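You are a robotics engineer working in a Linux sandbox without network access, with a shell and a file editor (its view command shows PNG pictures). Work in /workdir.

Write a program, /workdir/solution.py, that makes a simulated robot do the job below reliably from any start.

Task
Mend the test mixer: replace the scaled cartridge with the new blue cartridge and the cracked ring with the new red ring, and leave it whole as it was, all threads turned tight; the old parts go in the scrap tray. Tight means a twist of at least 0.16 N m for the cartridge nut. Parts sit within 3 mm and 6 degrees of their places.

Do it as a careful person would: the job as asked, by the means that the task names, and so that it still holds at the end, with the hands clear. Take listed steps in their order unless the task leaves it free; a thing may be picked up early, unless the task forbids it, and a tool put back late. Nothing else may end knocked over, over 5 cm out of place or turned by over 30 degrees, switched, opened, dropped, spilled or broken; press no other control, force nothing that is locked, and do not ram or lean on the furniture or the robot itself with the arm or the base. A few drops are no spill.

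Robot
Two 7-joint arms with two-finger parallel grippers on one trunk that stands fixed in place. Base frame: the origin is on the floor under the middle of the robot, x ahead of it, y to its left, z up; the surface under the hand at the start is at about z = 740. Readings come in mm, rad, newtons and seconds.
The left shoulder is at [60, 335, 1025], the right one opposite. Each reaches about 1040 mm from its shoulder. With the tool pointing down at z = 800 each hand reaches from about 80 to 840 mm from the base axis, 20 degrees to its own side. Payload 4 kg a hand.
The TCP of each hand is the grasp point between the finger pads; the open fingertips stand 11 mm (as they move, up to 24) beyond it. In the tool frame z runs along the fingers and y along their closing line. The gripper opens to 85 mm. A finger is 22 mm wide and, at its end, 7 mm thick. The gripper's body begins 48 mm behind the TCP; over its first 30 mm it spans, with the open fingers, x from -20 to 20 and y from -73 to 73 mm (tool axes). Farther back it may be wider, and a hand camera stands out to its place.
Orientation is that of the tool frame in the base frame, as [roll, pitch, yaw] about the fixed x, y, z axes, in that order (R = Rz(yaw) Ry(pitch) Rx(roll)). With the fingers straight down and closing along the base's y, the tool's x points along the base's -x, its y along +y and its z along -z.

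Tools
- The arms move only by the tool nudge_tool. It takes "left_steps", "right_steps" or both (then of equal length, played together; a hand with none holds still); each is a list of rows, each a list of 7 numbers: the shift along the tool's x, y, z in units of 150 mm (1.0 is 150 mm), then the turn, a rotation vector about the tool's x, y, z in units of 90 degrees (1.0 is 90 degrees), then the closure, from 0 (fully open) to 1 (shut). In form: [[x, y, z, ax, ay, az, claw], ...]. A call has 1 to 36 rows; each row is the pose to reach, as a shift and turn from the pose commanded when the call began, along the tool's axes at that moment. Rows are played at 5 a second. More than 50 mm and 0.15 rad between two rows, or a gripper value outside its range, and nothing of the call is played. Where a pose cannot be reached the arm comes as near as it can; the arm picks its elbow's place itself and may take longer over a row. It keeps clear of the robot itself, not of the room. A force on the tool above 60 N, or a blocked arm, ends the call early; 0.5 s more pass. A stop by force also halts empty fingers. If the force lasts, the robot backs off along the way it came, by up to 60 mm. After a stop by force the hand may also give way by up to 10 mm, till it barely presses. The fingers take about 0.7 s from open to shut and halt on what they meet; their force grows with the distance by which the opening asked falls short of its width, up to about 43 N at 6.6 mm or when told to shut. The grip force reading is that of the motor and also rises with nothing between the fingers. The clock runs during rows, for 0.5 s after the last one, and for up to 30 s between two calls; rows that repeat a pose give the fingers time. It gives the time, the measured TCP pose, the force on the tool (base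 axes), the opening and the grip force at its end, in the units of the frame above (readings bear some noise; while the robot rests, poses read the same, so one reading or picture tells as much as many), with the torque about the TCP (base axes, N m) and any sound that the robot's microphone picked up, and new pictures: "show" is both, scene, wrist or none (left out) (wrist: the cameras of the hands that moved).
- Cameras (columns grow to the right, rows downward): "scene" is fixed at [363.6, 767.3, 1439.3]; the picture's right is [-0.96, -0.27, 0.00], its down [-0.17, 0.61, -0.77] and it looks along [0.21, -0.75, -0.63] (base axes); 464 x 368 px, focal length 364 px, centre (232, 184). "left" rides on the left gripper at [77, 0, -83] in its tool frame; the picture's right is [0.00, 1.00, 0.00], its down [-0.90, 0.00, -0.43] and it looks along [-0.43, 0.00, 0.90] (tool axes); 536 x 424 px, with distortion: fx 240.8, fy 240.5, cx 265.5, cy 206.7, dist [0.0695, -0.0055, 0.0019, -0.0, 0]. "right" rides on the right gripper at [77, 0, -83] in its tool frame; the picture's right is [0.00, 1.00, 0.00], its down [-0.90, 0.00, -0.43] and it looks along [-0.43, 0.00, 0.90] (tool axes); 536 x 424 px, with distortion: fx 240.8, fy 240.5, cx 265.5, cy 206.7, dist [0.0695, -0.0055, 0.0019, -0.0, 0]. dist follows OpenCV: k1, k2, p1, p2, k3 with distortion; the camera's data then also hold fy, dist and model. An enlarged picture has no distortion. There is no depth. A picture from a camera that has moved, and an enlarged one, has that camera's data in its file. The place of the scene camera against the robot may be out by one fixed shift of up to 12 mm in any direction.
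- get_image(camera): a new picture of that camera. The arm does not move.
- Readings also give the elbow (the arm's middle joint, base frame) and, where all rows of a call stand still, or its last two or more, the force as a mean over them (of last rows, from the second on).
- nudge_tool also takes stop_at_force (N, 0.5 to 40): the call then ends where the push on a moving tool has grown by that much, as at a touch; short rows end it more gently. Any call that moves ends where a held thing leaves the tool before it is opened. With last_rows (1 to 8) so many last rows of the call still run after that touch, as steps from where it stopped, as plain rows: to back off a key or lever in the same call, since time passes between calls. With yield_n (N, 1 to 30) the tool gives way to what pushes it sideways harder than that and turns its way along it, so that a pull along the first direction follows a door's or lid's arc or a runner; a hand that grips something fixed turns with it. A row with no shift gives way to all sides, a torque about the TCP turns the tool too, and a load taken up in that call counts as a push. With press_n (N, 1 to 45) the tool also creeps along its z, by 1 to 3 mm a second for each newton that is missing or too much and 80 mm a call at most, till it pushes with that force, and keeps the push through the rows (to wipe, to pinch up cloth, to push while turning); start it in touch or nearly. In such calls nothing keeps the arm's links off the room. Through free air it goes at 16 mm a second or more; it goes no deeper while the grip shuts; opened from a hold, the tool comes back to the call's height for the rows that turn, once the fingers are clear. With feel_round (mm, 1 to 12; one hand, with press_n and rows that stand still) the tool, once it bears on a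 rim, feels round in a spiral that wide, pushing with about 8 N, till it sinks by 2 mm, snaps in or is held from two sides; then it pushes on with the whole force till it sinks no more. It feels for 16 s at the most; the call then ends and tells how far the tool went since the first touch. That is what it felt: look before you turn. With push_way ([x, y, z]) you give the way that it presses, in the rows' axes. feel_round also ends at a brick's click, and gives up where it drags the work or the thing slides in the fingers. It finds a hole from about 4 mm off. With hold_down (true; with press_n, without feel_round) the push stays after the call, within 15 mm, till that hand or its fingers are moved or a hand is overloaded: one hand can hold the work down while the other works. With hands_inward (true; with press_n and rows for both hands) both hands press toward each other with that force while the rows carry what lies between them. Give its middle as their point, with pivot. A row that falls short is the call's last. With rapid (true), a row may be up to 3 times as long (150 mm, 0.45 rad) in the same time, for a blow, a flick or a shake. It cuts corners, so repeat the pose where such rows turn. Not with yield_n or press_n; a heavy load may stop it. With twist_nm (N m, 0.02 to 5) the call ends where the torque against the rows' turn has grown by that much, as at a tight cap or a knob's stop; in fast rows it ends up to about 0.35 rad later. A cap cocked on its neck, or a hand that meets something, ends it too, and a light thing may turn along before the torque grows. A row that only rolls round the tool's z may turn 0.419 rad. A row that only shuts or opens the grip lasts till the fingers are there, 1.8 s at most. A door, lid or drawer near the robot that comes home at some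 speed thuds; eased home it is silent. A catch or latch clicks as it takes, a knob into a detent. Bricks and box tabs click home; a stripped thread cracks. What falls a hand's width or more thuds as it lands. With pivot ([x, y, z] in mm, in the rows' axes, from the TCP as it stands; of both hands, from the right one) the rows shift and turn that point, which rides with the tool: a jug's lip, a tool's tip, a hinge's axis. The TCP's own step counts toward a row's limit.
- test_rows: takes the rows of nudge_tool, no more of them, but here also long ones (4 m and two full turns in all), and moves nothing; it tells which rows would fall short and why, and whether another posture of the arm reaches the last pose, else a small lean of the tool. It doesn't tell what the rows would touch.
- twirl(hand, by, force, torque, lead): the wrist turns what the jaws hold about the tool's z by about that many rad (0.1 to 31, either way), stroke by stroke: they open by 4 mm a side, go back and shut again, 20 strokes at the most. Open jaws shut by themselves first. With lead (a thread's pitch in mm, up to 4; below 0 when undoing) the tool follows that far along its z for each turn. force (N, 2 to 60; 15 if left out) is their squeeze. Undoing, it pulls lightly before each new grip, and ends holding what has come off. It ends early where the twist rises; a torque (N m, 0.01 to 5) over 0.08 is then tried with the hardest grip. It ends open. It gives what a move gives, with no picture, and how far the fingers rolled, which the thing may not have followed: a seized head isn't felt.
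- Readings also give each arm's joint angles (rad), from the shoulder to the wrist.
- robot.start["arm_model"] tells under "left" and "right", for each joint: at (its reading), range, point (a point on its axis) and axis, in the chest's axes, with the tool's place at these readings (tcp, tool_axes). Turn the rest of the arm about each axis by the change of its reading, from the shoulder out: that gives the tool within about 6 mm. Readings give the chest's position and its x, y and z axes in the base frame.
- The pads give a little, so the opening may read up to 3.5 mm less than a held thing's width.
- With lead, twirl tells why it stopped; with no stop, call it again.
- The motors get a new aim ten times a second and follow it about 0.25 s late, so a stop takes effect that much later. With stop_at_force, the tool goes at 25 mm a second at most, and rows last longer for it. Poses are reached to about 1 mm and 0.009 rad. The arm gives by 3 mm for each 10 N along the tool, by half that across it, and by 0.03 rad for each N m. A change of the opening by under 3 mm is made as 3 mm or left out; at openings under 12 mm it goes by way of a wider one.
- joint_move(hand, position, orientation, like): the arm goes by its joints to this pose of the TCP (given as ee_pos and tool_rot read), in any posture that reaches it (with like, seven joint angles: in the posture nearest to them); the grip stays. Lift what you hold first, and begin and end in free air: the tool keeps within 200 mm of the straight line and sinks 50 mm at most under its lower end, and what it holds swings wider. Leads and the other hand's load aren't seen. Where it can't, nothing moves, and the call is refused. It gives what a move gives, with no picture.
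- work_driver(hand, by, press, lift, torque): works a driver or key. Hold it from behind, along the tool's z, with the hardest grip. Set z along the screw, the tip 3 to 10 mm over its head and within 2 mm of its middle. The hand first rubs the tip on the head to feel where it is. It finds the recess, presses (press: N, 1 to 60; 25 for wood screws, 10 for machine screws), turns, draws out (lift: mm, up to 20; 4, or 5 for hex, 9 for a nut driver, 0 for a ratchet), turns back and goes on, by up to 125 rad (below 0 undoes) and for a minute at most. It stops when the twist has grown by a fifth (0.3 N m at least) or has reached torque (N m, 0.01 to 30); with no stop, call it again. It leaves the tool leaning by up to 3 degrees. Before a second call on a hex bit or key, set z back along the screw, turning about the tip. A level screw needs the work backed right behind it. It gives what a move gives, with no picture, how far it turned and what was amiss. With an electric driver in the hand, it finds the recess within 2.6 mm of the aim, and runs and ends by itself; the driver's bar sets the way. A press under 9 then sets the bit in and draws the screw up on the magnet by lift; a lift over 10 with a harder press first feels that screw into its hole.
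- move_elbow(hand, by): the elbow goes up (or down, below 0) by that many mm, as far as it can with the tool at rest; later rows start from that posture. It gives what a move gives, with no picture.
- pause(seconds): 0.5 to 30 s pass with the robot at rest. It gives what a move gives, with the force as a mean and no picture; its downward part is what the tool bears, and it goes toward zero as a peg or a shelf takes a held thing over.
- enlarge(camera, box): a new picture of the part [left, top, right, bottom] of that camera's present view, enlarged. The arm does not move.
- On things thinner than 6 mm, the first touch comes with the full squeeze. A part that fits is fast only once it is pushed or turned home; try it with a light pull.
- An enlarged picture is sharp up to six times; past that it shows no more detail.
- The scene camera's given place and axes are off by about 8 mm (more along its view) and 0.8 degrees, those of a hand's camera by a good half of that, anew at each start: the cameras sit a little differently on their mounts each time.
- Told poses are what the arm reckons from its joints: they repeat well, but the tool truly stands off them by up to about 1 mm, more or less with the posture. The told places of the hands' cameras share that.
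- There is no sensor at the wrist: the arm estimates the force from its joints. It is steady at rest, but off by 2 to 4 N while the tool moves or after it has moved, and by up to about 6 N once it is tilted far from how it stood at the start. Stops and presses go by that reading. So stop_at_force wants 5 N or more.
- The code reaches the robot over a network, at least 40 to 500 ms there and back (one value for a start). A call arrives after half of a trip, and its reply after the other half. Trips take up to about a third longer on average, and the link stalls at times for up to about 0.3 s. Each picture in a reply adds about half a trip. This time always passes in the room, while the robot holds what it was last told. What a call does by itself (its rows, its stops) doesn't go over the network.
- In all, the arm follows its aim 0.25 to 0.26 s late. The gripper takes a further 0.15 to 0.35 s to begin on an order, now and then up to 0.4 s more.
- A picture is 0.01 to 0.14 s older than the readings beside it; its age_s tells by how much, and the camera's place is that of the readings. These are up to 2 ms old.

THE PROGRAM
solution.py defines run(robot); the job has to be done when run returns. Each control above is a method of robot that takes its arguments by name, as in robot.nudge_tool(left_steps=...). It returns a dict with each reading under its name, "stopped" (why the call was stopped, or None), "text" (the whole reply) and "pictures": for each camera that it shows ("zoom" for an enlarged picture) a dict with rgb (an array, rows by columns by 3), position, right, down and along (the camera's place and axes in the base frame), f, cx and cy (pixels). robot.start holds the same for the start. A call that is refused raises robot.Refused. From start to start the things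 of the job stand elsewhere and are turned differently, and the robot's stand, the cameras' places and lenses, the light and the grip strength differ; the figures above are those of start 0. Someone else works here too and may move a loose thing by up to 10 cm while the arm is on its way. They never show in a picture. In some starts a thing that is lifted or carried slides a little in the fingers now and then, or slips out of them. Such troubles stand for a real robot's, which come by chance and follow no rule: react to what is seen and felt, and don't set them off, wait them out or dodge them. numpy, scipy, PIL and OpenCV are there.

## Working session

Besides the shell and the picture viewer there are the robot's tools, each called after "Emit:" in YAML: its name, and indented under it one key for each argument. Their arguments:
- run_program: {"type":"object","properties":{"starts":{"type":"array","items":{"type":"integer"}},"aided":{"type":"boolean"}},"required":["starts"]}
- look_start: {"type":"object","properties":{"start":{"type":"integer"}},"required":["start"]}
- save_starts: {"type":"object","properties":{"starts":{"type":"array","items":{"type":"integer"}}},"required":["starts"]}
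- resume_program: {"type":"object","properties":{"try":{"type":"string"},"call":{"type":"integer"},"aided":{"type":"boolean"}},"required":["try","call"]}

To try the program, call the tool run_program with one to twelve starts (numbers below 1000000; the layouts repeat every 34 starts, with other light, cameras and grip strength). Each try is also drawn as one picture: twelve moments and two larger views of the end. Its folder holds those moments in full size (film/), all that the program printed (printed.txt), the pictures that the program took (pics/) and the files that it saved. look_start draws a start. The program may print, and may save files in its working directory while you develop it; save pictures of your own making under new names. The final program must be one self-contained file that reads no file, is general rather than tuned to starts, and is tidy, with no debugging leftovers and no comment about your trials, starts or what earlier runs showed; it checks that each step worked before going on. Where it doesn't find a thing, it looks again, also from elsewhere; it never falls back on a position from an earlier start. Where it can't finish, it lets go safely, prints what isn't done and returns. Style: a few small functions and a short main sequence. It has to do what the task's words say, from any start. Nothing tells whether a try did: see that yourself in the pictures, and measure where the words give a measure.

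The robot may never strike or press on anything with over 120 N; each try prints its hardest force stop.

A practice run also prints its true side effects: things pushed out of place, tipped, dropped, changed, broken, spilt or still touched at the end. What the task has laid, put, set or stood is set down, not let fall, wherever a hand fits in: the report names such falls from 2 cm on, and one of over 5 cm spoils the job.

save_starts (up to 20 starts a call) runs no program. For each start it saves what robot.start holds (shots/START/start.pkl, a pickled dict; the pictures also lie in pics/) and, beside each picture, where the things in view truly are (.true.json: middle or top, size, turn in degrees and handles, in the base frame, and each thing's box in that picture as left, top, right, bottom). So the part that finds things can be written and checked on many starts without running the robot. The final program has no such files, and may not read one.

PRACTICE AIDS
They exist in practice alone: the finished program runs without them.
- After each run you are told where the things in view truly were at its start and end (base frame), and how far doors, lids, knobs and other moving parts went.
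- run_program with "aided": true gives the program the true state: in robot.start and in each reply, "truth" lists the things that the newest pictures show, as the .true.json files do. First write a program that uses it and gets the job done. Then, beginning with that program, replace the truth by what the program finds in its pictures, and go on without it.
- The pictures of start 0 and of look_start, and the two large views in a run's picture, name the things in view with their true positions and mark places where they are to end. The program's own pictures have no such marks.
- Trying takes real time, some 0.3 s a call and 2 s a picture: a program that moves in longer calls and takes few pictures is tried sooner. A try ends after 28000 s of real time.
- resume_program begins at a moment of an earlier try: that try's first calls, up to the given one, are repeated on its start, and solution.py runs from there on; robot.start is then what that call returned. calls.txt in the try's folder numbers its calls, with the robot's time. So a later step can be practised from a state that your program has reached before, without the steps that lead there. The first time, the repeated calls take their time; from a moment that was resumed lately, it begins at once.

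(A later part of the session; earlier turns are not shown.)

```bash
cd /workdir && sed -n 108,125p runs/018_start17/log.txt | cut -c1-260; sed -n 160,175p runs/018_start17/log.txt | cut -c1-260; cat runs/018_start17/printed.txt | tail -5; ls runs/018_start17/film; sed -n 135,146p runs/018_start17/calls.txt | cut -c1-300
```

```text
[ 95  207.1]   see 37 l cracked ring  score 0.78 (0.79 0.78) p [517.85 293.8  743.  ] axis [-0.  0.  1.] yaw -121.2 moved [ 0.3   0.03 -3.56] ERR [-0.15  0.8  -1.  ] true tilt/yaw [  0. -29.] 0.3s
[ 95  207.1] lay_aside cartridge nut
[ 95  207.1] take cartridge nut
[ 95  207.1]   plan cartridge nut right lean -0.00 rolls 0.80 0.80 [630.05  -0.15 888.05] [ 540.   -200.    773.31] 0.1s
[ 96  209.7]     nudge l 2  p [518.2 294.3 839.8] F [-0.7 -1.2 -1. ] Tz -0.01 w 48.2 j [0.1 0.6 0.  1.8 0.  0.8 1.7] 
[ 97  212.8]     nudge l 10  p [ 330.3  430.4 1079.8] F [-0.7 -1.3  0.3] Tz -0.07 w 48.2 j [-0.3 -0.1  0.1  1.8  0.   1.4  2.5] 
[ 98  217.2]     nudge r 15  p [629.9  -0.7 950.9] F [ 2.2  0.5 -1.3] Tz 0.10 w 69.1 j [ 0.3  1.1 -0.9  0.6  0.8  1.7  2.1] 
[ 99  218.6]     nudge r 2  p [629.7  -0.3 947.2] F [ 1.9  0.1 -0.7] Tz 0.15 w 69.1 j [ 0.3  1.1 -0.9  0.6  0.8  1.6  2.1] 
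[100  218.6]   see 38 r cartridge nut  score 0.61 (0.62 0.61) p [630.96   0.14 852.18] axis [ 0.02 -0.01  1.  ] yaw -179.4 moved [ 0.91  0.28 -2.56] ERR [ 0.96  0.14 -1.82] true tilt/yaw [  0. -90.] 0.3s
[101  221.5]     nudge r 4  p [631.6  -0.3 915.5] F [ 0.9 -0.7 -1.8] Tz 0.14 w 69.1 j [ 0.3  1.1 -1.   0.7  0.8  1.6  2. ] 
[102  225.1]     nudge r 13 {'stop_at_force': 7.0} p [631.2   0.2 885.7] F [ 0.5  0.  -1. ] Tz 0.19 w 69.1 j [ 0.3  1.1 -0.9  0.8  0.8  1.5  2. ] 
[103  225.1]   see 39 r cartridge nut  score 0.63 (0.62 0.63) p [632.69  -0.37 852.59] axis [ 0.03 -0.    1.  ] yaw -179.5 moved [ 1.73 -0.51  0.42] ERR [ 2.69 -0.37 -1.41] true tilt/yaw [  0. -90.] 0.4s
[104  227.6]     nudge r 2  p [633.4  -0.3 885.7] F [ 0.8  0.5 -1.5] Tz 0.09 w 69.1 j [ 0.3  1.1 -0.9  0.7  0.8  1.5  2. ] 
[105  229.9]     nudge r 2  p [633.3  -0.8 885.9] F [ 2.3 -1.4 -1.1] Tz 0.12 w 48.2 j [ 0.3  1.1 -0.9  0.7  0.8  1.5  2. ] 
[105  229.9] unscrew right cartridge nut
[106  231.6]     nudge r 2  p [632.4   0.2 885.9] F [-1.4 -1.7 -1.3] Tz -0.13 w 47.5 j [ 0.3  1.1 -1.   0.7  0.9  1.5  2.4] 
[107  233.0]     nudge r 2  p [632.   1. 886.] F [-2.2 -0.1 -0.9] Tz -0.09 w 47.5 j [ 0.3  1.2 -1.   0.7  0.9  1.5  2.8] 
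[108  235.0]     nudge r 2  p [633.4  -0.6 886. ] F [ 0.1  0.1 -1.1] Tz -0.09 w 58.3 j [ 0.3  1.2 -1.   0.7  0.9  1.5  2.8] 
[140  323.1] TROUBLE the right arm was stopped: stopped in row 10 (right hand): the arm was blocked; the commanded pose is now the measured one
[141  326.6]     nudge r 10  p [630.6   0.2 895.2] F [ 5.9  2.6 -5.7] Tz 0.04 w 48.2 j [ 0.4  1.2 -0.9  0.4  0.7  1.8  2.3] STOP stopped in row 10 (right hand): the arm was blocked; the commanded pose is now the measured one
[141  326.6] TROUBLE the right arm was stopped: stopped in row 10 (right hand): the arm was blocked; the commanded pose is now the measured one
[142  330.1]     nudge r 10  p [630.6   0.2 895.4] F [ 6.5  3.1 -7.1] Tz 0.01 w 48.2 j [ 0.4  1.2 -0.9  0.3  0.7  1.8  2.3] STOP stopped in row 10 (right hand): the arm was blocked; the commanded pose is now the measured one
[142  330.1] TROUBLE the right arm was stopped: stopped in row 10 (right hand): the arm was blocked; the commanded pose is now the measured one
[143  333.6]     nudge r 10  p [630.5   0.2 895.6] F [ 6.9  3.4 -7.6] Tz 0.02 w 48.2 j [ 0.4  1.2 -0.8  0.3  0.6  1.8  2.3] STOP stopped in row 10 (right hand): the arm was blocked; the commanded pose is now the measured one
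[143  333.6] TROUBLE the right arm was stopped: stopped in row 10 (right hand): the arm was blocked; the commanded pose is now the measured one
[144  337.2]     nudge r 10  p [630.1   0.2 895.9] F [ 6.4  3.1 -8. ] Tz 0.09 w 48.2 j [ 0.4  1.2 -0.8  0.3  0.6  1.8  2.3] STOP stopped in row 10 (right hand): the arm was blocked; the commanded pose is now the measured one
[144  337.2] TROUBLE the right arm was stopped: stopped in row 10 (right hand): the arm was blocked; the commanded pose is now the measured one
[145  340.8]     nudge r 10  p [630.    0.2 896.1] F [ 5.7  3.5 -8.4] Tz 0.03 w 48.2 j [ 0.4  1.2 -0.8  0.3  0.6  1.8  2.3] STOP stopped in row 10 (right hand): the arm was blocked; the commanded pose is now the measured one
[145  340.8] TROUBLE the right arm was stopped: stopped in row 10 (right hand): the arm was blocked; the commanded pose is now the measured one
[145  340.8] END errors [ 0.9   7.46  4.8   1.11 -0.93  0.36] [ 3.58 -2.58  7.03  0.23 -0.24  0.13] body [630.05  -0.15 852.74] real 766 s pics 39
Trouble: the right arm was stopped: stopped in row 10 (right hand): the arm was blocked; the commanded pose is now the measured one.
Trouble: the right arm was stopped: stopped in row 10 (right hand): the arm was blocked; the commanded pose is now the measured one.
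Trouble: the right arm was stopped: stopped in row 10 (right hand): the arm was blocked; the commanded pose is now the measured one.
Trouble: the right arm was stopped: stopped in row 10 (right hand): the arm was blocked; the commanded pose is now the measured one.
Not done: take the nut off; put the scaled cartridge in the tray; fit the blue cartridge; screw the nut tight; fit the red ring; fit the shroud; fit the lever; see that the old parts are in the tray
00_0s.png
01_21s.png
02_43s.png
03_72s.png
04_91s.png
05_109s.png
06_130s.png
07_154s.png
08_188s.png
09_244s.png
10_292s.png
11_341s.png
135 307.3 s nudge_tool
136 310.7 s nudge_tool
137 312.5 s nudge_tool
138 316.0 s nudge_tool
139 319.6 s nudge_tool
140 323.1 s nudge_tool
141 326.6 s nudge_tool
142 330.1 s nudge_tool
143 333.6 s nudge_tool
144 337.2 s nudge_tool
145 340.8 s nudge_tool
```

View /workdir/runs/018_start17/film.png

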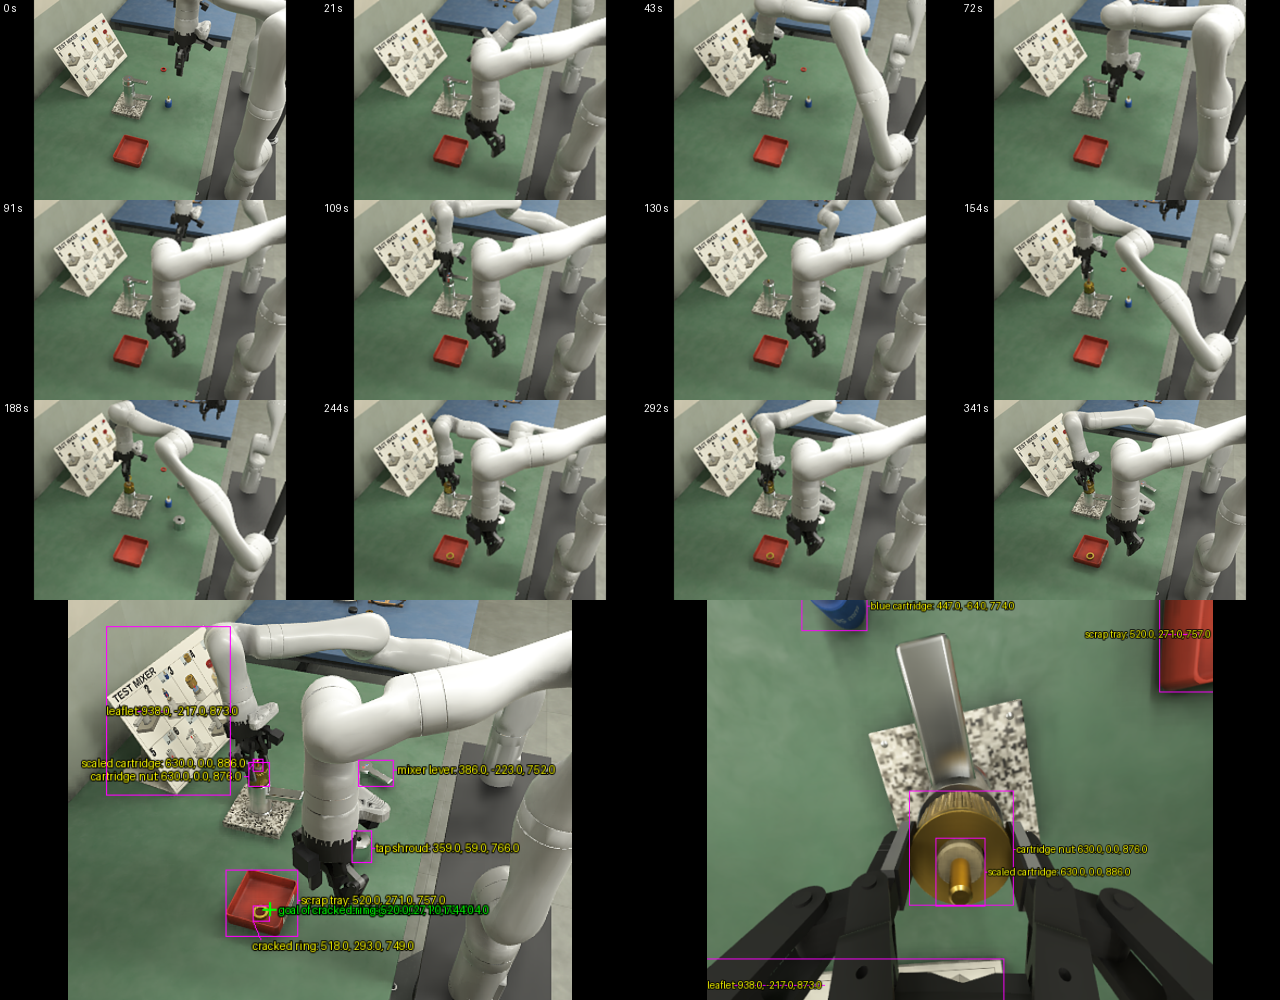

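```bash
cd /workdir && sed -n 178,224p runs/018_start18/log.txt | cut -c1-250
```

```text
[156  294.3]     nudge r 3  p [582.8 213.9 848.5] F [-0.4 -1.2 -1. ] Tz -0.25 w 34.8 j [ 0.7  1.3 -0.9  0.4  0.8  1.5  0.3] 
[157  294.3]   see 44 r scaled cartridge  score 0.67 (0.67 0.67) p [583.55 215.88 807.15] axis [-0. -0.  1.] yaw 104.4 moved [ 0.1  -0.27 -0.73] ERR [ 0.55 -0.12 -0.85] true tilt/yaw [   0. -167.] 0.5s
[158  294.3]   see 45 r scrap tray  score 0.60 (0.60 0.60) p [579.54 193.34 739.86] axis [-0.  0.  1.] yaw 68.9 moved [ 5.26  1.08 -2.95] ERR [ 0.54  1.34 -0.14] true tilt/yaw [   0. -111.] 0.3s
[158  294.3] set_down right
[159  301.7]     nudge r 28 {'stop_at_force': 7.0} p [582.8 213.7 783.9] F [ 0.7 -3.4  4.3] Tz -0.01 w 34.8 j [ 0.6  1.4 -0.9  0.5  0.8  1.3  0.3] 
[159  301.7] let_go right scaled cartridge
[160  303.6]     nudge r 2  p [582.8 213.5 783.8] F [ 1.  -2.2 -0.5] Tz -0.01 w 49.1 j [ 0.6  1.4 -0.9  0.5  0.8  1.3  0.3] 
[161  305.7]     nudge r 7  p [582.1 214.4 858.5] F [ 0.8 -0.9 -1.5] Tz -0.19 w 49.1 j [ 0.7  1.3 -0.9  0.3  0.8  1.5  0.4] 
[162  305.7]   see 46 r scaled cartridge  score 0.64 (0.65 0.64) p [583.21 215.45 744.1 ] axis [0. 0. 1.] yaw 105.7 moved [ 0.01 -0.15 -2.73] ERR [0.21 0.45 0.1 ] true tilt/yaw [   0. -166.] 0.6s
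[162  305.7] fit blue cartridge mixer body
[162  305.7]   plan blue cartridge right lean -0.16 rolls 2.14 0.88 [ 567.8  -150.39  780.89] [ 681.99 -101.19  892.37] 0.1s
[162  305.7]   plan blue cartridge right lean -0.16 rolls 2.14 0.88 [ 567.8  -150.39  780.89] [ 681.99 -101.19  892.37] 0.1s
[163  308.0]     nudge r 3  p [582.2 214.4 900.3] F [ 1.  -1.1 -1.4] Tz -0.20 w 85.2 j [ 0.6  1.2 -0.9  0.4  0.8  1.5  0.3] 
[164  311.1]     nudge r 12  p [ 682.7 -101.9  922.5] F [ 0.1 -1.1 -2. ] Tz -0.15 w 85.2 j [ 0.2  1.2 -1.1  0.4  0.9  1.8  2.1] 
[165  311.1]   see 47 r mixer body  score 0.74 (0.74 0.74) p [680.1  -99.69 851.87] axis [-0.  0.  1.] yaw -179.8 moved [0.3  0.24 0.16] 0.5s
[165  311.1] take blue cartridge
[165  311.1]   plan blue cartridge right lean -0.16 rolls 2.14 0.88 [ 567.8  -150.39  780.89] [ 682.29 -100.94  892.53] 0.1s
[166  314.8]     nudge r 11  p [ 568.4 -150.3  890.3] F [ 1.3 -1.  -0.6] Tz -0.08 w 55.2 j [-0.2  0.8 -0.9  1.5  0.6  1.   0.6] 
[167  315.8]     nudge r 2  p [ 567.9 -150.2  856.6] F [-0.6 -0.9 -0.8] Tz 0.08 w 55.2 j [-0.2  0.9 -0.9  1.5  0.6  1.   0.6] 
[168  315.8]   see 48 r blue cartridge  score 0.73 (0.73 0.73) p [ 568.58 -150.01  740.59] axis [0.   0.01 1.  ] yaw 3.2 moved [ 0.31 -2.16  0.35] ERR [ 0.58 -0.01  0.59] true tilt/yaw [   0. -135.] 0.6s
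[169  318.0]     nudge r 4  p [ 568.7 -152.6  820.7] F [-1.1 -1.  -1.6] Tz -0.11 w 55.2 j [-0.2  0.9 -0.9  1.6  0.7  0.9  0.6] 
[170  319.1]     nudge r 2  p [ 569.  -152.7  821.2] F [-1.1 -0.9 -1.3] Tz -0.11 w 55.2 j [-0.2  0.9 -0.9  1.6  0.7  0.9  0.6] 
[171  322.9]     nudge r 16 {'stop_at_force': 7.0} p [ 568.4 -152.3  781.1] F [ 1.4 -0.3 -0.2] Tz -0.12 w 55.2 j [-0.2  1.  -0.8  1.6  0.7  0.8  0.5] 
[172  322.9]   see 49 blue cartridge nothing 1
[172  322.9]   plan blue cartridge right lean -0.00 rolls 2.13 0.62 [ 568.72 -149.79  779.79] [680.1  -99.69 891.07] 0.1s
[173  324.9]     nudge r 3  p [ 568.3 -152.5  843. ] F [ 0.7 -2.  -0.2] Tz 0.00 w 55.2 j [-0.2  0.9 -0.9  1.5  0.6  0.9  0.6] 
[174  326.1]     nudge r 3  p [ 568.2 -149.9  856.2] F [ 0.7 -0.7  0.2] Tz -0.12 w 55.2 j [-0.1  0.9 -0.8  1.4  0.7  1.1  0.5] 
[175  326.1]   see 50 r blue cartridge  score 0.65 (0.64 0.65) p [ 568.53 -149.73  740.28] axis [0.   0.01 1.  ] yaw 2.3 moved [-0.05  0.28 -0.31] ERR [0.53 0.27 0.28] true tilt/yaw [   0. -135.] 0.5s
[176  328.3]     nudge r 4  p [ 568.8 -149.4  819. ] F [ 0.8 -0.1 -1.2] Tz 0.11 w 55.2 j [-0.1  0.9 -0.8  1.4  0.7  1.1  0.5] 
[177  332.1]     nudge r 16 {'stop_at_force': 7.0} p [ 568.6 -149.3  779.2] F [ 0.3  0.9 -0.9] Tz 0.02 w 55.2 j [-0.1  1.  -0.7  1.5  0.8  1.   0.5] 
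[178  332.1]   see 51 blue cartridge nothing 1
[178  332.1]   plan blue cartridge right lean -0.00 rolls 2.14 0.62 [ 568.71 -149.47  779.48] [680.1  -99.69 891.07] 0.1s
[179  334.3]     nudge r 3  p [ 568.6 -150.   840.6] F [-0.1 -0.4 -0.8] Tz -0.12 w 55.2 j [-0.1  0.9 -0.8  1.4  0.7  1.1  0.5] 
[180  335.3]     nudge r 2  p [ 568.9 -149.3  856.4] F [ 1.1 -0.9 -1.2] Tz -0.17 w 55.2 j [-0.1  0.9 -0.8  1.4  0.7  1.1  0.5] 
[181  335.3]   see 52 r blue cartridge  score 0.64 (0.65 0.64) p [ 568.32 -150.17  740.13] axis [0.01 0.01 1.  ] yaw 2.2 moved [-0.21 -0.44 -0.15] ERR [ 0.32 -0.17  0.13] true tilt/yaw [   0. -135.] 0.5s
[182  337.4]     nudge r 4  p [ 568.4 -150.1  819.4] F [ 1.  -0.7  0.1] Tz -0.04 w 55.2 j [-0.1  0.9 -0.8  1.4  0.7  1.1  0.5] 
[183  341.5]     nudge r 17 {'stop_at_force': 7.0} p [ 568.9 -150.   779.3] F [ 0.4 -1.2 -0.9] Tz -0.09 w 55.2 j [-0.1  1.  -0.7  1.5  0.7  1.   0.5] 
[184  341.5]   see 53 blue cartridge nothing 1
[184  341.5]   plan blue cartridge right lean -0.00 rolls 2.14 0.62 [ 568.54 -149.84  779.33] [680.1  -99.69 891.07] 0.1s
[185  343.5]     nudge r 3  p [ 568.2 -149.8  840.8] F [ 0.9 -0.3 -2.5] Tz -0.31 w 55.2 j [-0.1  0.9 -0.8  1.4  0.7  1.1  0.5] 
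[186  344.5]     nudge r 2  p [ 569.  -149.8  856.5] F [ 0.3  0.1 -2.9] Tz -0.24 w 55.2 j [-0.1  0.9 -0.8  1.4  0.7  1.1  0.5] 
[187  344.5]   see 54 r blue cartridge  score 0.65 (0.65 0.65) p [ 568.43 -150.25  740.05] axis [0.01 0.01 1.  ] yaw 0.4 moved [ 0.11 -0.08 -0.09] ERR [ 0.43 -0.25  0.05] true tilt/yaw [   0. -135.] 0.5s
[188  346.6]     nudge r 4  p [ 568.5 -149.4  819.6] F [ 0.  -1.5 -0.6] Tz -0.19 w 55.2 j [-0.1  0.9 -0.8  1.4  0.7  1.1  0.5] 
[189  350.7]     nudge r 17 {'stop_at_force': 7.0} p [ 569.2 -150.5  779.3] F [-0.7 -0.3 -0.8] Tz 0.12 w 55.2 j [-0.1  1.  -0.7  1.5  0.7  1.   0.5] 
[190  350.7]   see 55 blue cartridge nothing 1
[190  350.7] TROUBLE the fingers do not get round the blue cartridge
[190  350.7] fit blue cartridge mixer body
```

```bash
cd /workdir && python3 dev/vw.py 018_start18 48 49 50 51 018_start8 51 52 53 54; grep -h "see .*blue cartridge" runs/018_start{4,8,13,14,15,16,20,21,29,30}/log.txt | cut -c1-190 | awk 'NR<=45'
```

```text
[ 43   67.4]   see 24 r blue cartridge  score 0.72 (0.72 0.72 0.44 0.26 0.44 0.26) p [ 634.57 -392.37  740.69] axis [0. 0. 1.] yaw -0.7 moved [-0.43  0.13  0.69] ERR [0.57 1.63 0.69] true ti
[ 44   67.4]   see 25 r blue cartridge  score 0.72 (0.72 0.72 0.17 0.15 0.19 0.16) p [ 634.55 -392.28  740.87] axis [0. 0. 1.] yaw 2.2 moved [-0.45 -2.28  0.87] ERR [0.55 1.72 0.87] true til
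[172  325.8]   see 50 r blue cartridge  score 0.72 (0.72 0.72) p [ 634.5  -392.79  740.01] axis [0. 0. 1.] yaw -0.8 moved [-0.07 -0.42 -0.68] ERR [0.5  1.21 0.01] true tilt/yaw [  0. 104.] 0
[175  332.0]   see 51 r blue cartridge  score 0.71 (0.71 0.71) p [ 634.45 -392.73  739.2 ] axis [ 0. -0.  1.] yaw -1.7 moved [-0.05  0.05 -0.81] ERR [ 0.45  1.27 -0.8 ] true tilt/yaw [  0. 1
[181  341.9]   see 52 r blue cartridge  score 0.69 (0.69 0.69) p [631.37 -49.75 872.51] axis [ 0.01 -0.    1.  ] yaw 31.8 moved [ 0.87 -0.23 -1.1 ] ERR [ 0.37  0.25 -1.49] true tilt/yaw [  0
[190  354.6]   see 53 r blue cartridge  score 0.71 (0.71 0.71) p [630.67 -48.92 851.37] axis [-0.  0.  1.] yaw 30.2 moved [-0.15  0.41  0.44] ERR [-0.33  0.08 -0.63] true tilt/yaw [  0. 134.
[192  357.0]   see 54 r blue cartridge  score 0.70 (0.70 0.70) p [630.97 -49.05 851.19] axis [-0.  0.  1.] yaw -179.9 moved [0.28 0.37 0.31] ERR [-0.03 -0.05 -0.81] true tilt/yaw [  0. 134.]
[ 33   57.4]   see 17 l blue cartridge  score 0.71 (0.71 0.71 0.25 0.22 0.31 0.31) p [ 640.09 -255.98  740.26] axis [0. 0. 1.] yaw 7.5 moved [ 2.59 -0.98  0.26] ERR [-3.91  2.02  0.26] true 
[170  360.5]   see 48 r blue cartridge  score 0.73 (0.73 0.73) p [ 642.98 -259.13  738.79] axis [0. 0. 1.] yaw 9.7 moved [ 2.89 -3.15 -1.47] ERR [-1.02 -1.13 -1.21] true tilt/yaw [  0. 160.]
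[174  368.4]   see 49 r blue cartridge  score 0.69 (0.70 0.69) p [ 643.14 -259.31  738.44] axis [ 0. -0.  1.] yaw 11.6 moved [ 0.15 -0.18 -0.35] ERR [-0.86 -1.31 -1.56] true tilt/yaw [  0. 1
[182  381.1]   see 50 r blue cartridge  score 0.69 (0.69 0.69) p [ 680.23 -101.75  871.07] axis [ 0.01 -0.01  1.  ] yaw 29.9 moved [-0.14 -0.41 -1.32] ERR [ 0.23 -1.75 -1.93] true tilt/yaw [
[192  396.7]   see 51 r blue cartridge  score 0.72 (0.73 0.72) p [ 679.91 -100.82  850.45] axis [-0. -0.  1.] yaw 34.3 moved [-0.13  0.54  0.36] ERR [-0.09 -0.82 -1.55] true tilt/yaw [  0. 1
[194  399.1]   see 52 r blue cartridge  score 0.73 (0.74 0.73) p [ 679.72 -100.97  850.83] axis [ 0. -0.  1.] yaw 179.8 moved [ 0.27 -0.36 -0.61] ERR [-0.28 -0.97 -1.17] true tilt/yaw [  0. 
[ 33   46.0]   see 17 l blue cartridge  score 0.73 (0.72 0.73 0.24 0.22 0.48 0.23) p [ 626.36 -184.84  740.6 ] axis [ 0. -0.  1.] yaw -1.1 moved [1.36 0.16 0.6 ] ERR [-2.64  3.16  0.6 ] true
[170  307.9]   see 45 r blue cartridge  score 0.72 (0.73 0.72) p [ 629.21 -187.72  740.25] axis [-0.01 -0.    1.  ] yaw 0.0 moved [ 2.85 -2.88 -0.35] ERR [0.21 0.28 0.25] true tilt/yaw [  0.
[173  314.0]   see 46 r blue cartridge  score 0.67 (0.67 0.67) p [ 628.39 -187.72  739.34] axis [-0.01 -0.    1.  ] yaw 0.3 moved [-0.82 -0.   -0.91] ERR [-0.61  0.28 -0.66] true tilt/yaw [ 
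[181  324.5]   see 47 r blue cartridge  score 0.70 (0.71 0.70) p [630.05  -0.31 872.19] axis [ 0.01 -0.    1.  ] yaw 14.5 moved [ 0.18  0.05 -1.16] ERR [-0.95 -0.31 -0.81] true tilt/yaw [   
[189  335.6]   see 48 r blue cartridge  score 0.71 (0.71 0.71) p [631.02  -0.11 851.82] axis [-0.01 -0.    1.  ] yaw 18.4 moved [ 0.67 -0.04  0.31] ERR [ 0.02 -0.11 -0.18] true tilt/yaw [   
[191  337.8]   see 49 r blue cartridge  score 0.70 (0.73 0.70) p [631.23  -0.13 851.4 ] axis [-0. -0.  1.] yaw -180.0 moved [ 1.   -0.14 -1.02] ERR [ 0.23 -0.13 -0.6 ] true tilt/yaw [   0. -
[ 33   48.5]   see 17 l blue cartridge  score 0.73 (0.74 0.73 0.45 0.37 0.20 0.26) p [ 612.84 -164.89  740.7 ] axis [ 0. -0.  1.] yaw 3.6 moved [2.84 0.11 0.7 ] ERR [-2.16  3.11  0.7 ] true 
[169  304.6]   see 48 r blue cartridge  score 0.72 (0.72 0.72) p [ 615.13 -166.76  740.98] axis [-0.  0.  1.] yaw 4.2 moved [ 2.29 -1.87  0.28] ERR [0.13 1.24 0.98] true tilt/yaw [ 0. 71.] 0
[172  310.6]   see 49 r blue cartridge  score 0.71 (0.71 0.71) p [ 614.8  -166.44  740.76] axis [0. 0. 1.] yaw 5.8 moved [-0.32  0.32 -0.22] ERR [-0.2   1.56  0.76] true tilt/yaw [ 0. 71.] 0
[178  319.4]   see 50 r blue cartridge  score 0.69 (0.69 0.69) p [629.72 -49.67 874.34] axis [ 0.01 -0.    1.  ] yaw 29.6 moved [ 0.21 -0.18 -0.44] ERR [-0.28  1.33  0.34] true tilt/yaw [  0
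[186  330.5]   see 51 r blue cartridge  score 0.71 (0.72 0.71) p [629.88 -49.54 852.92] axis [-0.  0.  1.] yaw 33.0 moved [ 0.1  -0.22  0.03] ERR [-1.12  0.46  0.92] true tilt/yaw [  0. 106.
[188  332.3]   see 52 r blue cartridge  score 0.72 (0.72 0.72) p [629.89 -49.86 852.66] axis [-0.  0.  1.] yaw -179.9 moved [ 0.23 -0.64  0.65] ERR [-1.11  0.14  0.66] true tilt/yaw [  0. 10
[ 38   61.7]   see 21 l blue cartridge  score 0.76 (0.59 0.55 0.59 0.55 0.76 0.76) p [ 759.09 -186.78  741.45] axis [-0.  0.  1.] yaw -2.6 moved [ 1.59 -6.78  1.45] ERR [-0.91  3.22  1.45] t
[171  329.4]   see 49 r blue cartridge  score 0.73 (0.73 0.73) p [ 759.96 -188.71  741.13] axis [-0.  0.  1.] yaw -0.2 moved [ 0.87 -1.93 -0.32] ERR [-0.04  1.29  1.13] true tilt/yaw [  0. -
[174  335.9]   see 50 r blue cartridge  score 0.70 (0.70 0.70) p [ 759.95 -188.61  739.95] axis [-0.  0.  1.] yaw 2.8 moved [-0.01  0.1  -1.17] ERR [-0.05  1.39 -0.05] true tilt/yaw [  0. -4
[180  345.1]   see 51 r blue cartridge  score 0.67 (0.67 0.67) p [630.28 -49.21 873.11] axis [ 0.01 -0.    1.  ] yaw 15.9 moved [-0.12  0.24 -1.12] ERR [-0.72  0.79  0.11] true tilt/yaw [  0
[188  356.9]   see 52 r blue cartridge  score 0.71 (0.71 0.71) p [629.88 -48.74 852.24] axis [0. 0. 1.] yaw 18.3 moved [-0.22  0.55  0.01] ERR [-0.12  0.26  0.24] true tilt/yaw [  0. -29.] 0
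[190  358.9]   see 53 r blue cartridge  score 0.70 (0.71 0.70) p [629.86 -48.56 852.07] axis [-0.  0.  1.] yaw 179.9 moved [-0.32  0.87  0.57] ERR [-0.14  0.44  0.07] true tilt/yaw [  0. -29
[ 34   58.7]   see 18 l blue cartridge  score 0.73 (0.73 0.73 0.45 0.33 0.21 0.15) p [551.11 -26.29 740.05] axis [0. 0. 1.] yaw 2.9 moved [1.11 1.21 0.05] ERR [-2.89  3.71  0.05] true tilt/y
[169  359.6]   see 51 blue cartridge nothing 1
[174  370.4]   see 53 r blue cartridge  score 0.74 (0.74 0.74 0.30 0.18 0.20 0.19) p [510.18  29.46 740.93] axis [ 0. -0.  1.] yaw 1.9 moved [0.18 1.96 0.93] ERR [-1.82  1.46  0.93] true til
[175  370.4]   see 54 r blue cartridge  score 0.74 (0.74 0.74 0.16 0.18 0.19 0.00) p [510.11  29.5  740.61] axis [ 0. -0.  1.] yaw -0.5 moved [-2.39  2.    0.61] ERR [-1.89  1.5   0.61] true
[176  370.4]   see 55 r blue cartridge  score 0.74 (0.74 0.74 0.19 0.16 0.19 0.16) p [510.12  29.49 740.67] axis [ 0. -0.  1.] yaw -1.2 moved [ 0.12 -3.01  0.67] ERR [-1.88  1.49  0.67] true
[177  370.4]   see 56 blue cartridge nothing 3
[180  385.8]   see 57 l blue cartridge  score 0.71 (0.71 0.71) p [511.79  28.36 740.66] axis [ 0. -0.  1.] yaw 1.0 moved [ 1.61 -1.1  -0.27] ERR [-0.21  0.36  0.66] true tilt/yaw [   0. -130
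[183  392.7]   see 58 l blue cartridge  score 0.70 (0.70 0.70) p [511.97  28.78 738.98] axis [ 0.01 -0.    1.  ] yaw -1.0 moved [ 0.18  0.42 -1.68] ERR [-0.03  0.78 -1.02] true tilt/yaw [   
[189  402.8]   see 59 l blue cartridge  score 0.67 (0.67 0.67) p [681.32  51.26 870.54] axis [0.02 0.   1.  ] yaw 0.4 moved [ 0.12  0.08 -2.13] ERR [ 0.32  1.26 -1.46] true tilt/yaw [   0. -
[197  416.6]   see 60 l blue cartridge  score 0.69 (0.69 0.69) p [680.71  50.9  851.52] axis [ 0. -0.  1.] yaw 1.1 moved [-0.55 -0.5   0.6 ] ERR [ 0.71  0.9  -0.48] true tilt/yaw [   0. -131
[199  419.1]   see 61 l blue cartridge  score 0.69 (0.70 0.69) p [680.29  50.91 852.2 ] axis [0. 0. 1.] yaw -180.0 moved [ 0.53  0.14 -0.29] ERR [0.29 0.91 0.2 ] true tilt/yaw [   0. -131.] 
[ 38   61.4]   see 21 l blue cartridge  score 0.72 (0.72 0.72 0.44 0.26 0.22 0.20) p [765.45 -35.98 740.26] axis [-0. -0.  1.] yaw 3.0 moved [ 0.45 -0.98  0.26] ERR [-2.55  1.02  0.26] true 
[160  317.4]   see 47 r blue cartridge  score 0.68 (0.68 0.68) p [767.89 -37.12 739.81] axis [-0.  0.  1.] yaw 4.3 moved [ 2.44 -1.15 -0.45] ERR [-0.11 -0.12 -0.19] true tilt/yaw [  0. -50.]
[163  324.6]   see 48 r blue cartridge  score 0.70 (0.70 0.70) p [767.43 -37.13 738.92] axis [-0. -0.  1.] yaw 1.8 moved [-0.47 -0.   -0.89] ERR [-0.57 -0.13 -1.08] true tilt/yaw [  0. -50.]
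```

View /tmp/a.png

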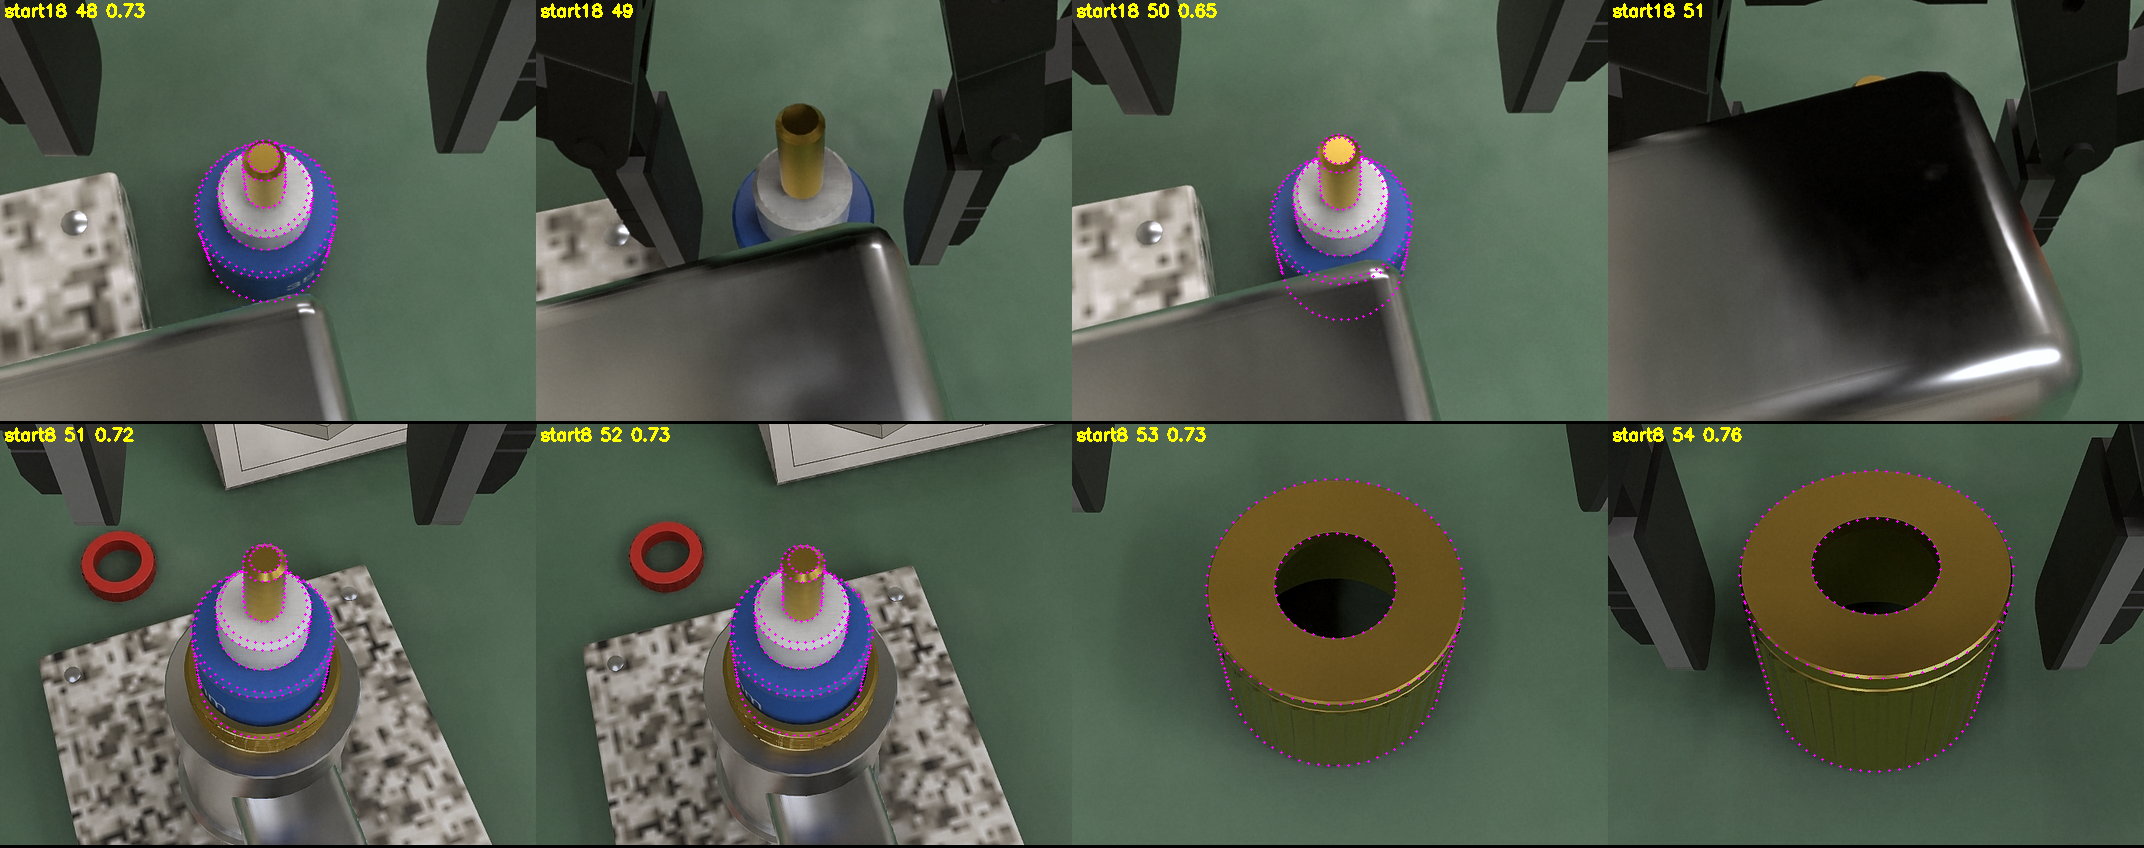

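```bash
cd /workdir && for s in 8 14; do n=$(grep -n "TROUBLE the lever" runs/018_start$s/log.txt | head -1 | cut -d: -f1); sed -n "$((n-8)),$((n+12))p" runs/018_start$s/log.txt | cut -c1-230; echo; done
```

```text
[315  737.0]     nudge r 10  p [ 440.3 -340.5  941.2] F [ 1.1 -0.6 -1.8] Tz -0.11 w 72.4 j [-0.5  0.3 -0.6  1.9  0.2  1.   2.1] 
[316  738.7]     nudge r 4  p [ 440.6 -339.   829.1] F [ 1.2 -0.5 -0.2] Tz -0.12 w 72.4 j [-0.4  0.5 -0.5  2.   0.4  0.7  1.9] 
[317  738.7]   see 81 r lever  score 0.69 (0.70 0.69) p [ 440.08 -339.4   738.37] axis [-0.  0.  1.] yaw 149.2 moved [-0.1   0.13  0.1 ] ERR [-1.18 -1.12 -1.63] true tilt/yaw [   0. -122.] 0.4s
[318  741.2]     nudge r 4  p [ 440.  -338.8  788.9] F [ 2.4  0.2 -0.9] Tz -0.03 w 72.4 j [-0.3  0.6 -0.4  2.1  0.5  0.5  1.9] 
[319  744.2]     nudge r 11 {'stop_at_force': 7.0} p [ 439.9 -339.4  762.2] F [ 1.1 -0.4  1.1] Tz -0.01 w 72.4 j [-0.3  0.7 -0.3  2.1  0.5  0.5  1.8] 
[320  744.2]   see 82 r lever  score 0.74 (0.75 0.74) p [ 440.06 -339.78  738.67] axis [-0.01  0.    1.  ] yaw 149.4 moved [-0.02 -0.38  0.3 ] ERR [-1.2  -1.5  -1.33] true tilt/yaw [   0. -122.] 0.4s
[321  747.4]     nudge r 2  p [ 440.1 -339.5  762.5] F [ 1.2 -0.8  1.8] Tz -0.02 w 51.2 j [-0.3  0.7 -0.3  2.1  0.5  0.5  1.8] 
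[322  749.2]     nudge r 6  p [ 439.6 -339.6  802.3] F [ 0.3 -1.1 -1. ] Tz -0.14 w 40.4 j [-0.3  0.6 -0.4  2.1  0.4  0.6  1.9] STOP stopped in row 6 (right hand): the held thing left the tool; the commanded pose is now the measure
[322  749.2] TROUBLE the lever slipped out of the fingers
[323  751.2]     nudge r 2  p [ 439.7 -339.6  802.4] F [ 0.5 -1.1 -1.2] Tz -0.14 w 52.4 j [-0.3  0.6 -0.4  2.1  0.4  0.6  1.9] 
[323  751.2] search lever
[324  752.5]     nudge r 2  p [ 439.1 -338.9  839. ] F [ 3.2 -0.9 -1.2] Tz -0.01 w 52.4 j [-0.4  0.5 -0.5  2.   0.4  0.7  1.9] 
[325  754.8]     nudge r 7  p [ 469.6 -339.7 1059.8] F [ 1.2 -1.5 -1.8] Tz -0.16 w 52.4 j [-0.6  0.3 -0.7  1.5  0.2  1.4  2.5] 
[326  754.8] pick_out right right lever
[327  754.8]   see 84 r lever  score 0.73 (0.73 0.73 0.73 0.73 0.73 0.73) p [ 444.64 -342.57  737.63] axis [ 0. -0.  1.] yaw 145.4 moved [ 0.3  -0.27 -1.57] ERR [-1.62 -0.78 -2.37] true tilt/yaw [   0. -125.] 1.0s
[327  754.8] fit lever shroud
[327  754.8]   plan lever right lean -0.00 rolls 0.88 0.67 [ 444.68 -342.58  761.48] [ 679.44 -100.6   927.3 ] 0.1s
[327  754.8]   plan lever right lean -0.00 rolls 0.88 0.67 [ 444.68 -342.58  761.48] [ 679.44 -100.6   927.3 ] 0.1s
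[328  760.9]     nudge r 10  p [ 679.7 -100.7  973.3] F [ 0.8 -1.  -0.7] Tz -0.05 w 85.2 j [ 0.2  1.  -0.6  0.5  0.5  1.7  2.3] 
[329  760.9]   see 85 r shroud  score 0.60 (0.59 0.60) p [ 680.21 -101.43  851.03] axis [-0.  0.  1.] yaw 179.8 moved [ 0.77 -0.83 -0.42] ERR [ 0.21 -1.43 -0.97] true tilt/yaw [  0. -96.] 0.5s
[329  760.9] take lever

[ 47   76.1]     nudge r 11 {'stop_at_force': 7.0} p [629.6 -49.6 929.1] F [ 1.5 -0.1  0.7] Tz 0.14 w 72.4 j [ 0.2  1.  -1.   0.8  0.8  1.6  2. ] 
[ 48   76.1]   see 25 r lever  score 0.76 (0.77 0.76) p [629.38 -48.78 905.63] axis [-0.  0.  1.] yaw 179.1 moved [-0.01  0.33  0.04] ERR [-0.12  1.22  1.63] true tilt/yaw [  0. -90.] 0.4s
[ 49   77.8]     nudge r 2  p [629.6 -49.2 929.5] F [1.5 0.1 1. ] Tz 0.14 w 72.4 j [ 0.2  1.  -1.   0.8  0.8  1.6  2. ] 
[ 50   79.4]     nudge r 2  p [629.7 -48.9 929.6] F [1.4 0.2 0.1] Tz 0.11 w 51.7 j [ 0.2  1.  -1.   0.8  0.8  1.6  2. ] 
[ 51   80.9]     nudge r 4  p [629.3 -48.6 953.6] F [ 0.7  0.3 -1.2] Tz -0.01 w 51.7 j [ 0.2  1.  -1.   0.8  0.8  1.6  2. ] 
[ 51   80.9]       TEXT heard: pop KEY
[ 51   80.9] bring_over right
[ 52   82.7]     nudge r 8  p [ 458.6 -111.7  955.6] F [ 1.3  0.7 -0.2] Tz -0.01 w 0.0 j [-0.2  0.7 -1.1  1.6  0.7  1.3  1.8] STOP stopped in row 5 (right hand): the held thing left the tool; the commanded pose is now the measured
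[ 52   82.7] TROUBLE the lever slipped out of the fingers
[ 53   83.9]     nudge r 2  p [ 458.7 -111.6  955.6] F [1.6 0.6 0.3] Tz -0.03 w 12.0 j [-0.2  0.7 -1.1  1.6  0.7  1.3  1.8] 
[ 53   83.9] search lever
[ 54   85.6]     nudge r 5  p [ 484.4  -97.  1060.1] F [ 0.3 -1.   0. ] Tz -0.01 w 12.0 j [-0.1  0.7 -1.3  1.2  0.7  1.6  2.2] 
[ 55   85.6] pick_out right right lever
[ 56   85.6]   see 27 r lever  score 0.71 (0.71 0.71 0.71 0.71 0.71 0.71) p [ 554.95 -373.23  738.47] axis [-0.  0.  1.] yaw -134.4 moved [ 0.6  -0.79 -0.73] ERR [ 2.99 -3.04 -1.53] true tilt/yaw [  0. -44.] 1.0s
[ 57   85.6]   see 28 lever nothing 0
[ 57   85.6] lay_aside shroud
[ 57   85.6] take shroud
[ 57   85.6]   plan shroud right lean -0.00 rolls 0.73 0.45 [629.66 -49.23 891.21] [ 420.  -160.   779.2] 0.3s
[ 58   90.0]     nudge r 6  p [629.5 -49.7 956.3] F [ 0.5 -0.4  0.4] Tz -0.01 w 76.9 j [ 0.2  1.  -1.   0.8  0.8  1.6  2.1] 
[ 59   91.1]     nudge r 2  p [629.6 -49.8 949.3] F [ 0.8 -0.1  0.4] Tz -0.01 w 76.9 j [ 0.2  1.  -1.   0.8  0.8  1.6  2.1] 
[ 60   91.1]   see 29 r shroud  score 0.60 (0.61 0.60) p [629.74 -49.6  853.53] axis [-0.01  0.01  1.  ] yaw 178.4 moved [ 0.09 -0.38  1.53] ERR [-0.26  0.4   1.53] true tilt/yaw [  0. -90.] 0.5s
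```

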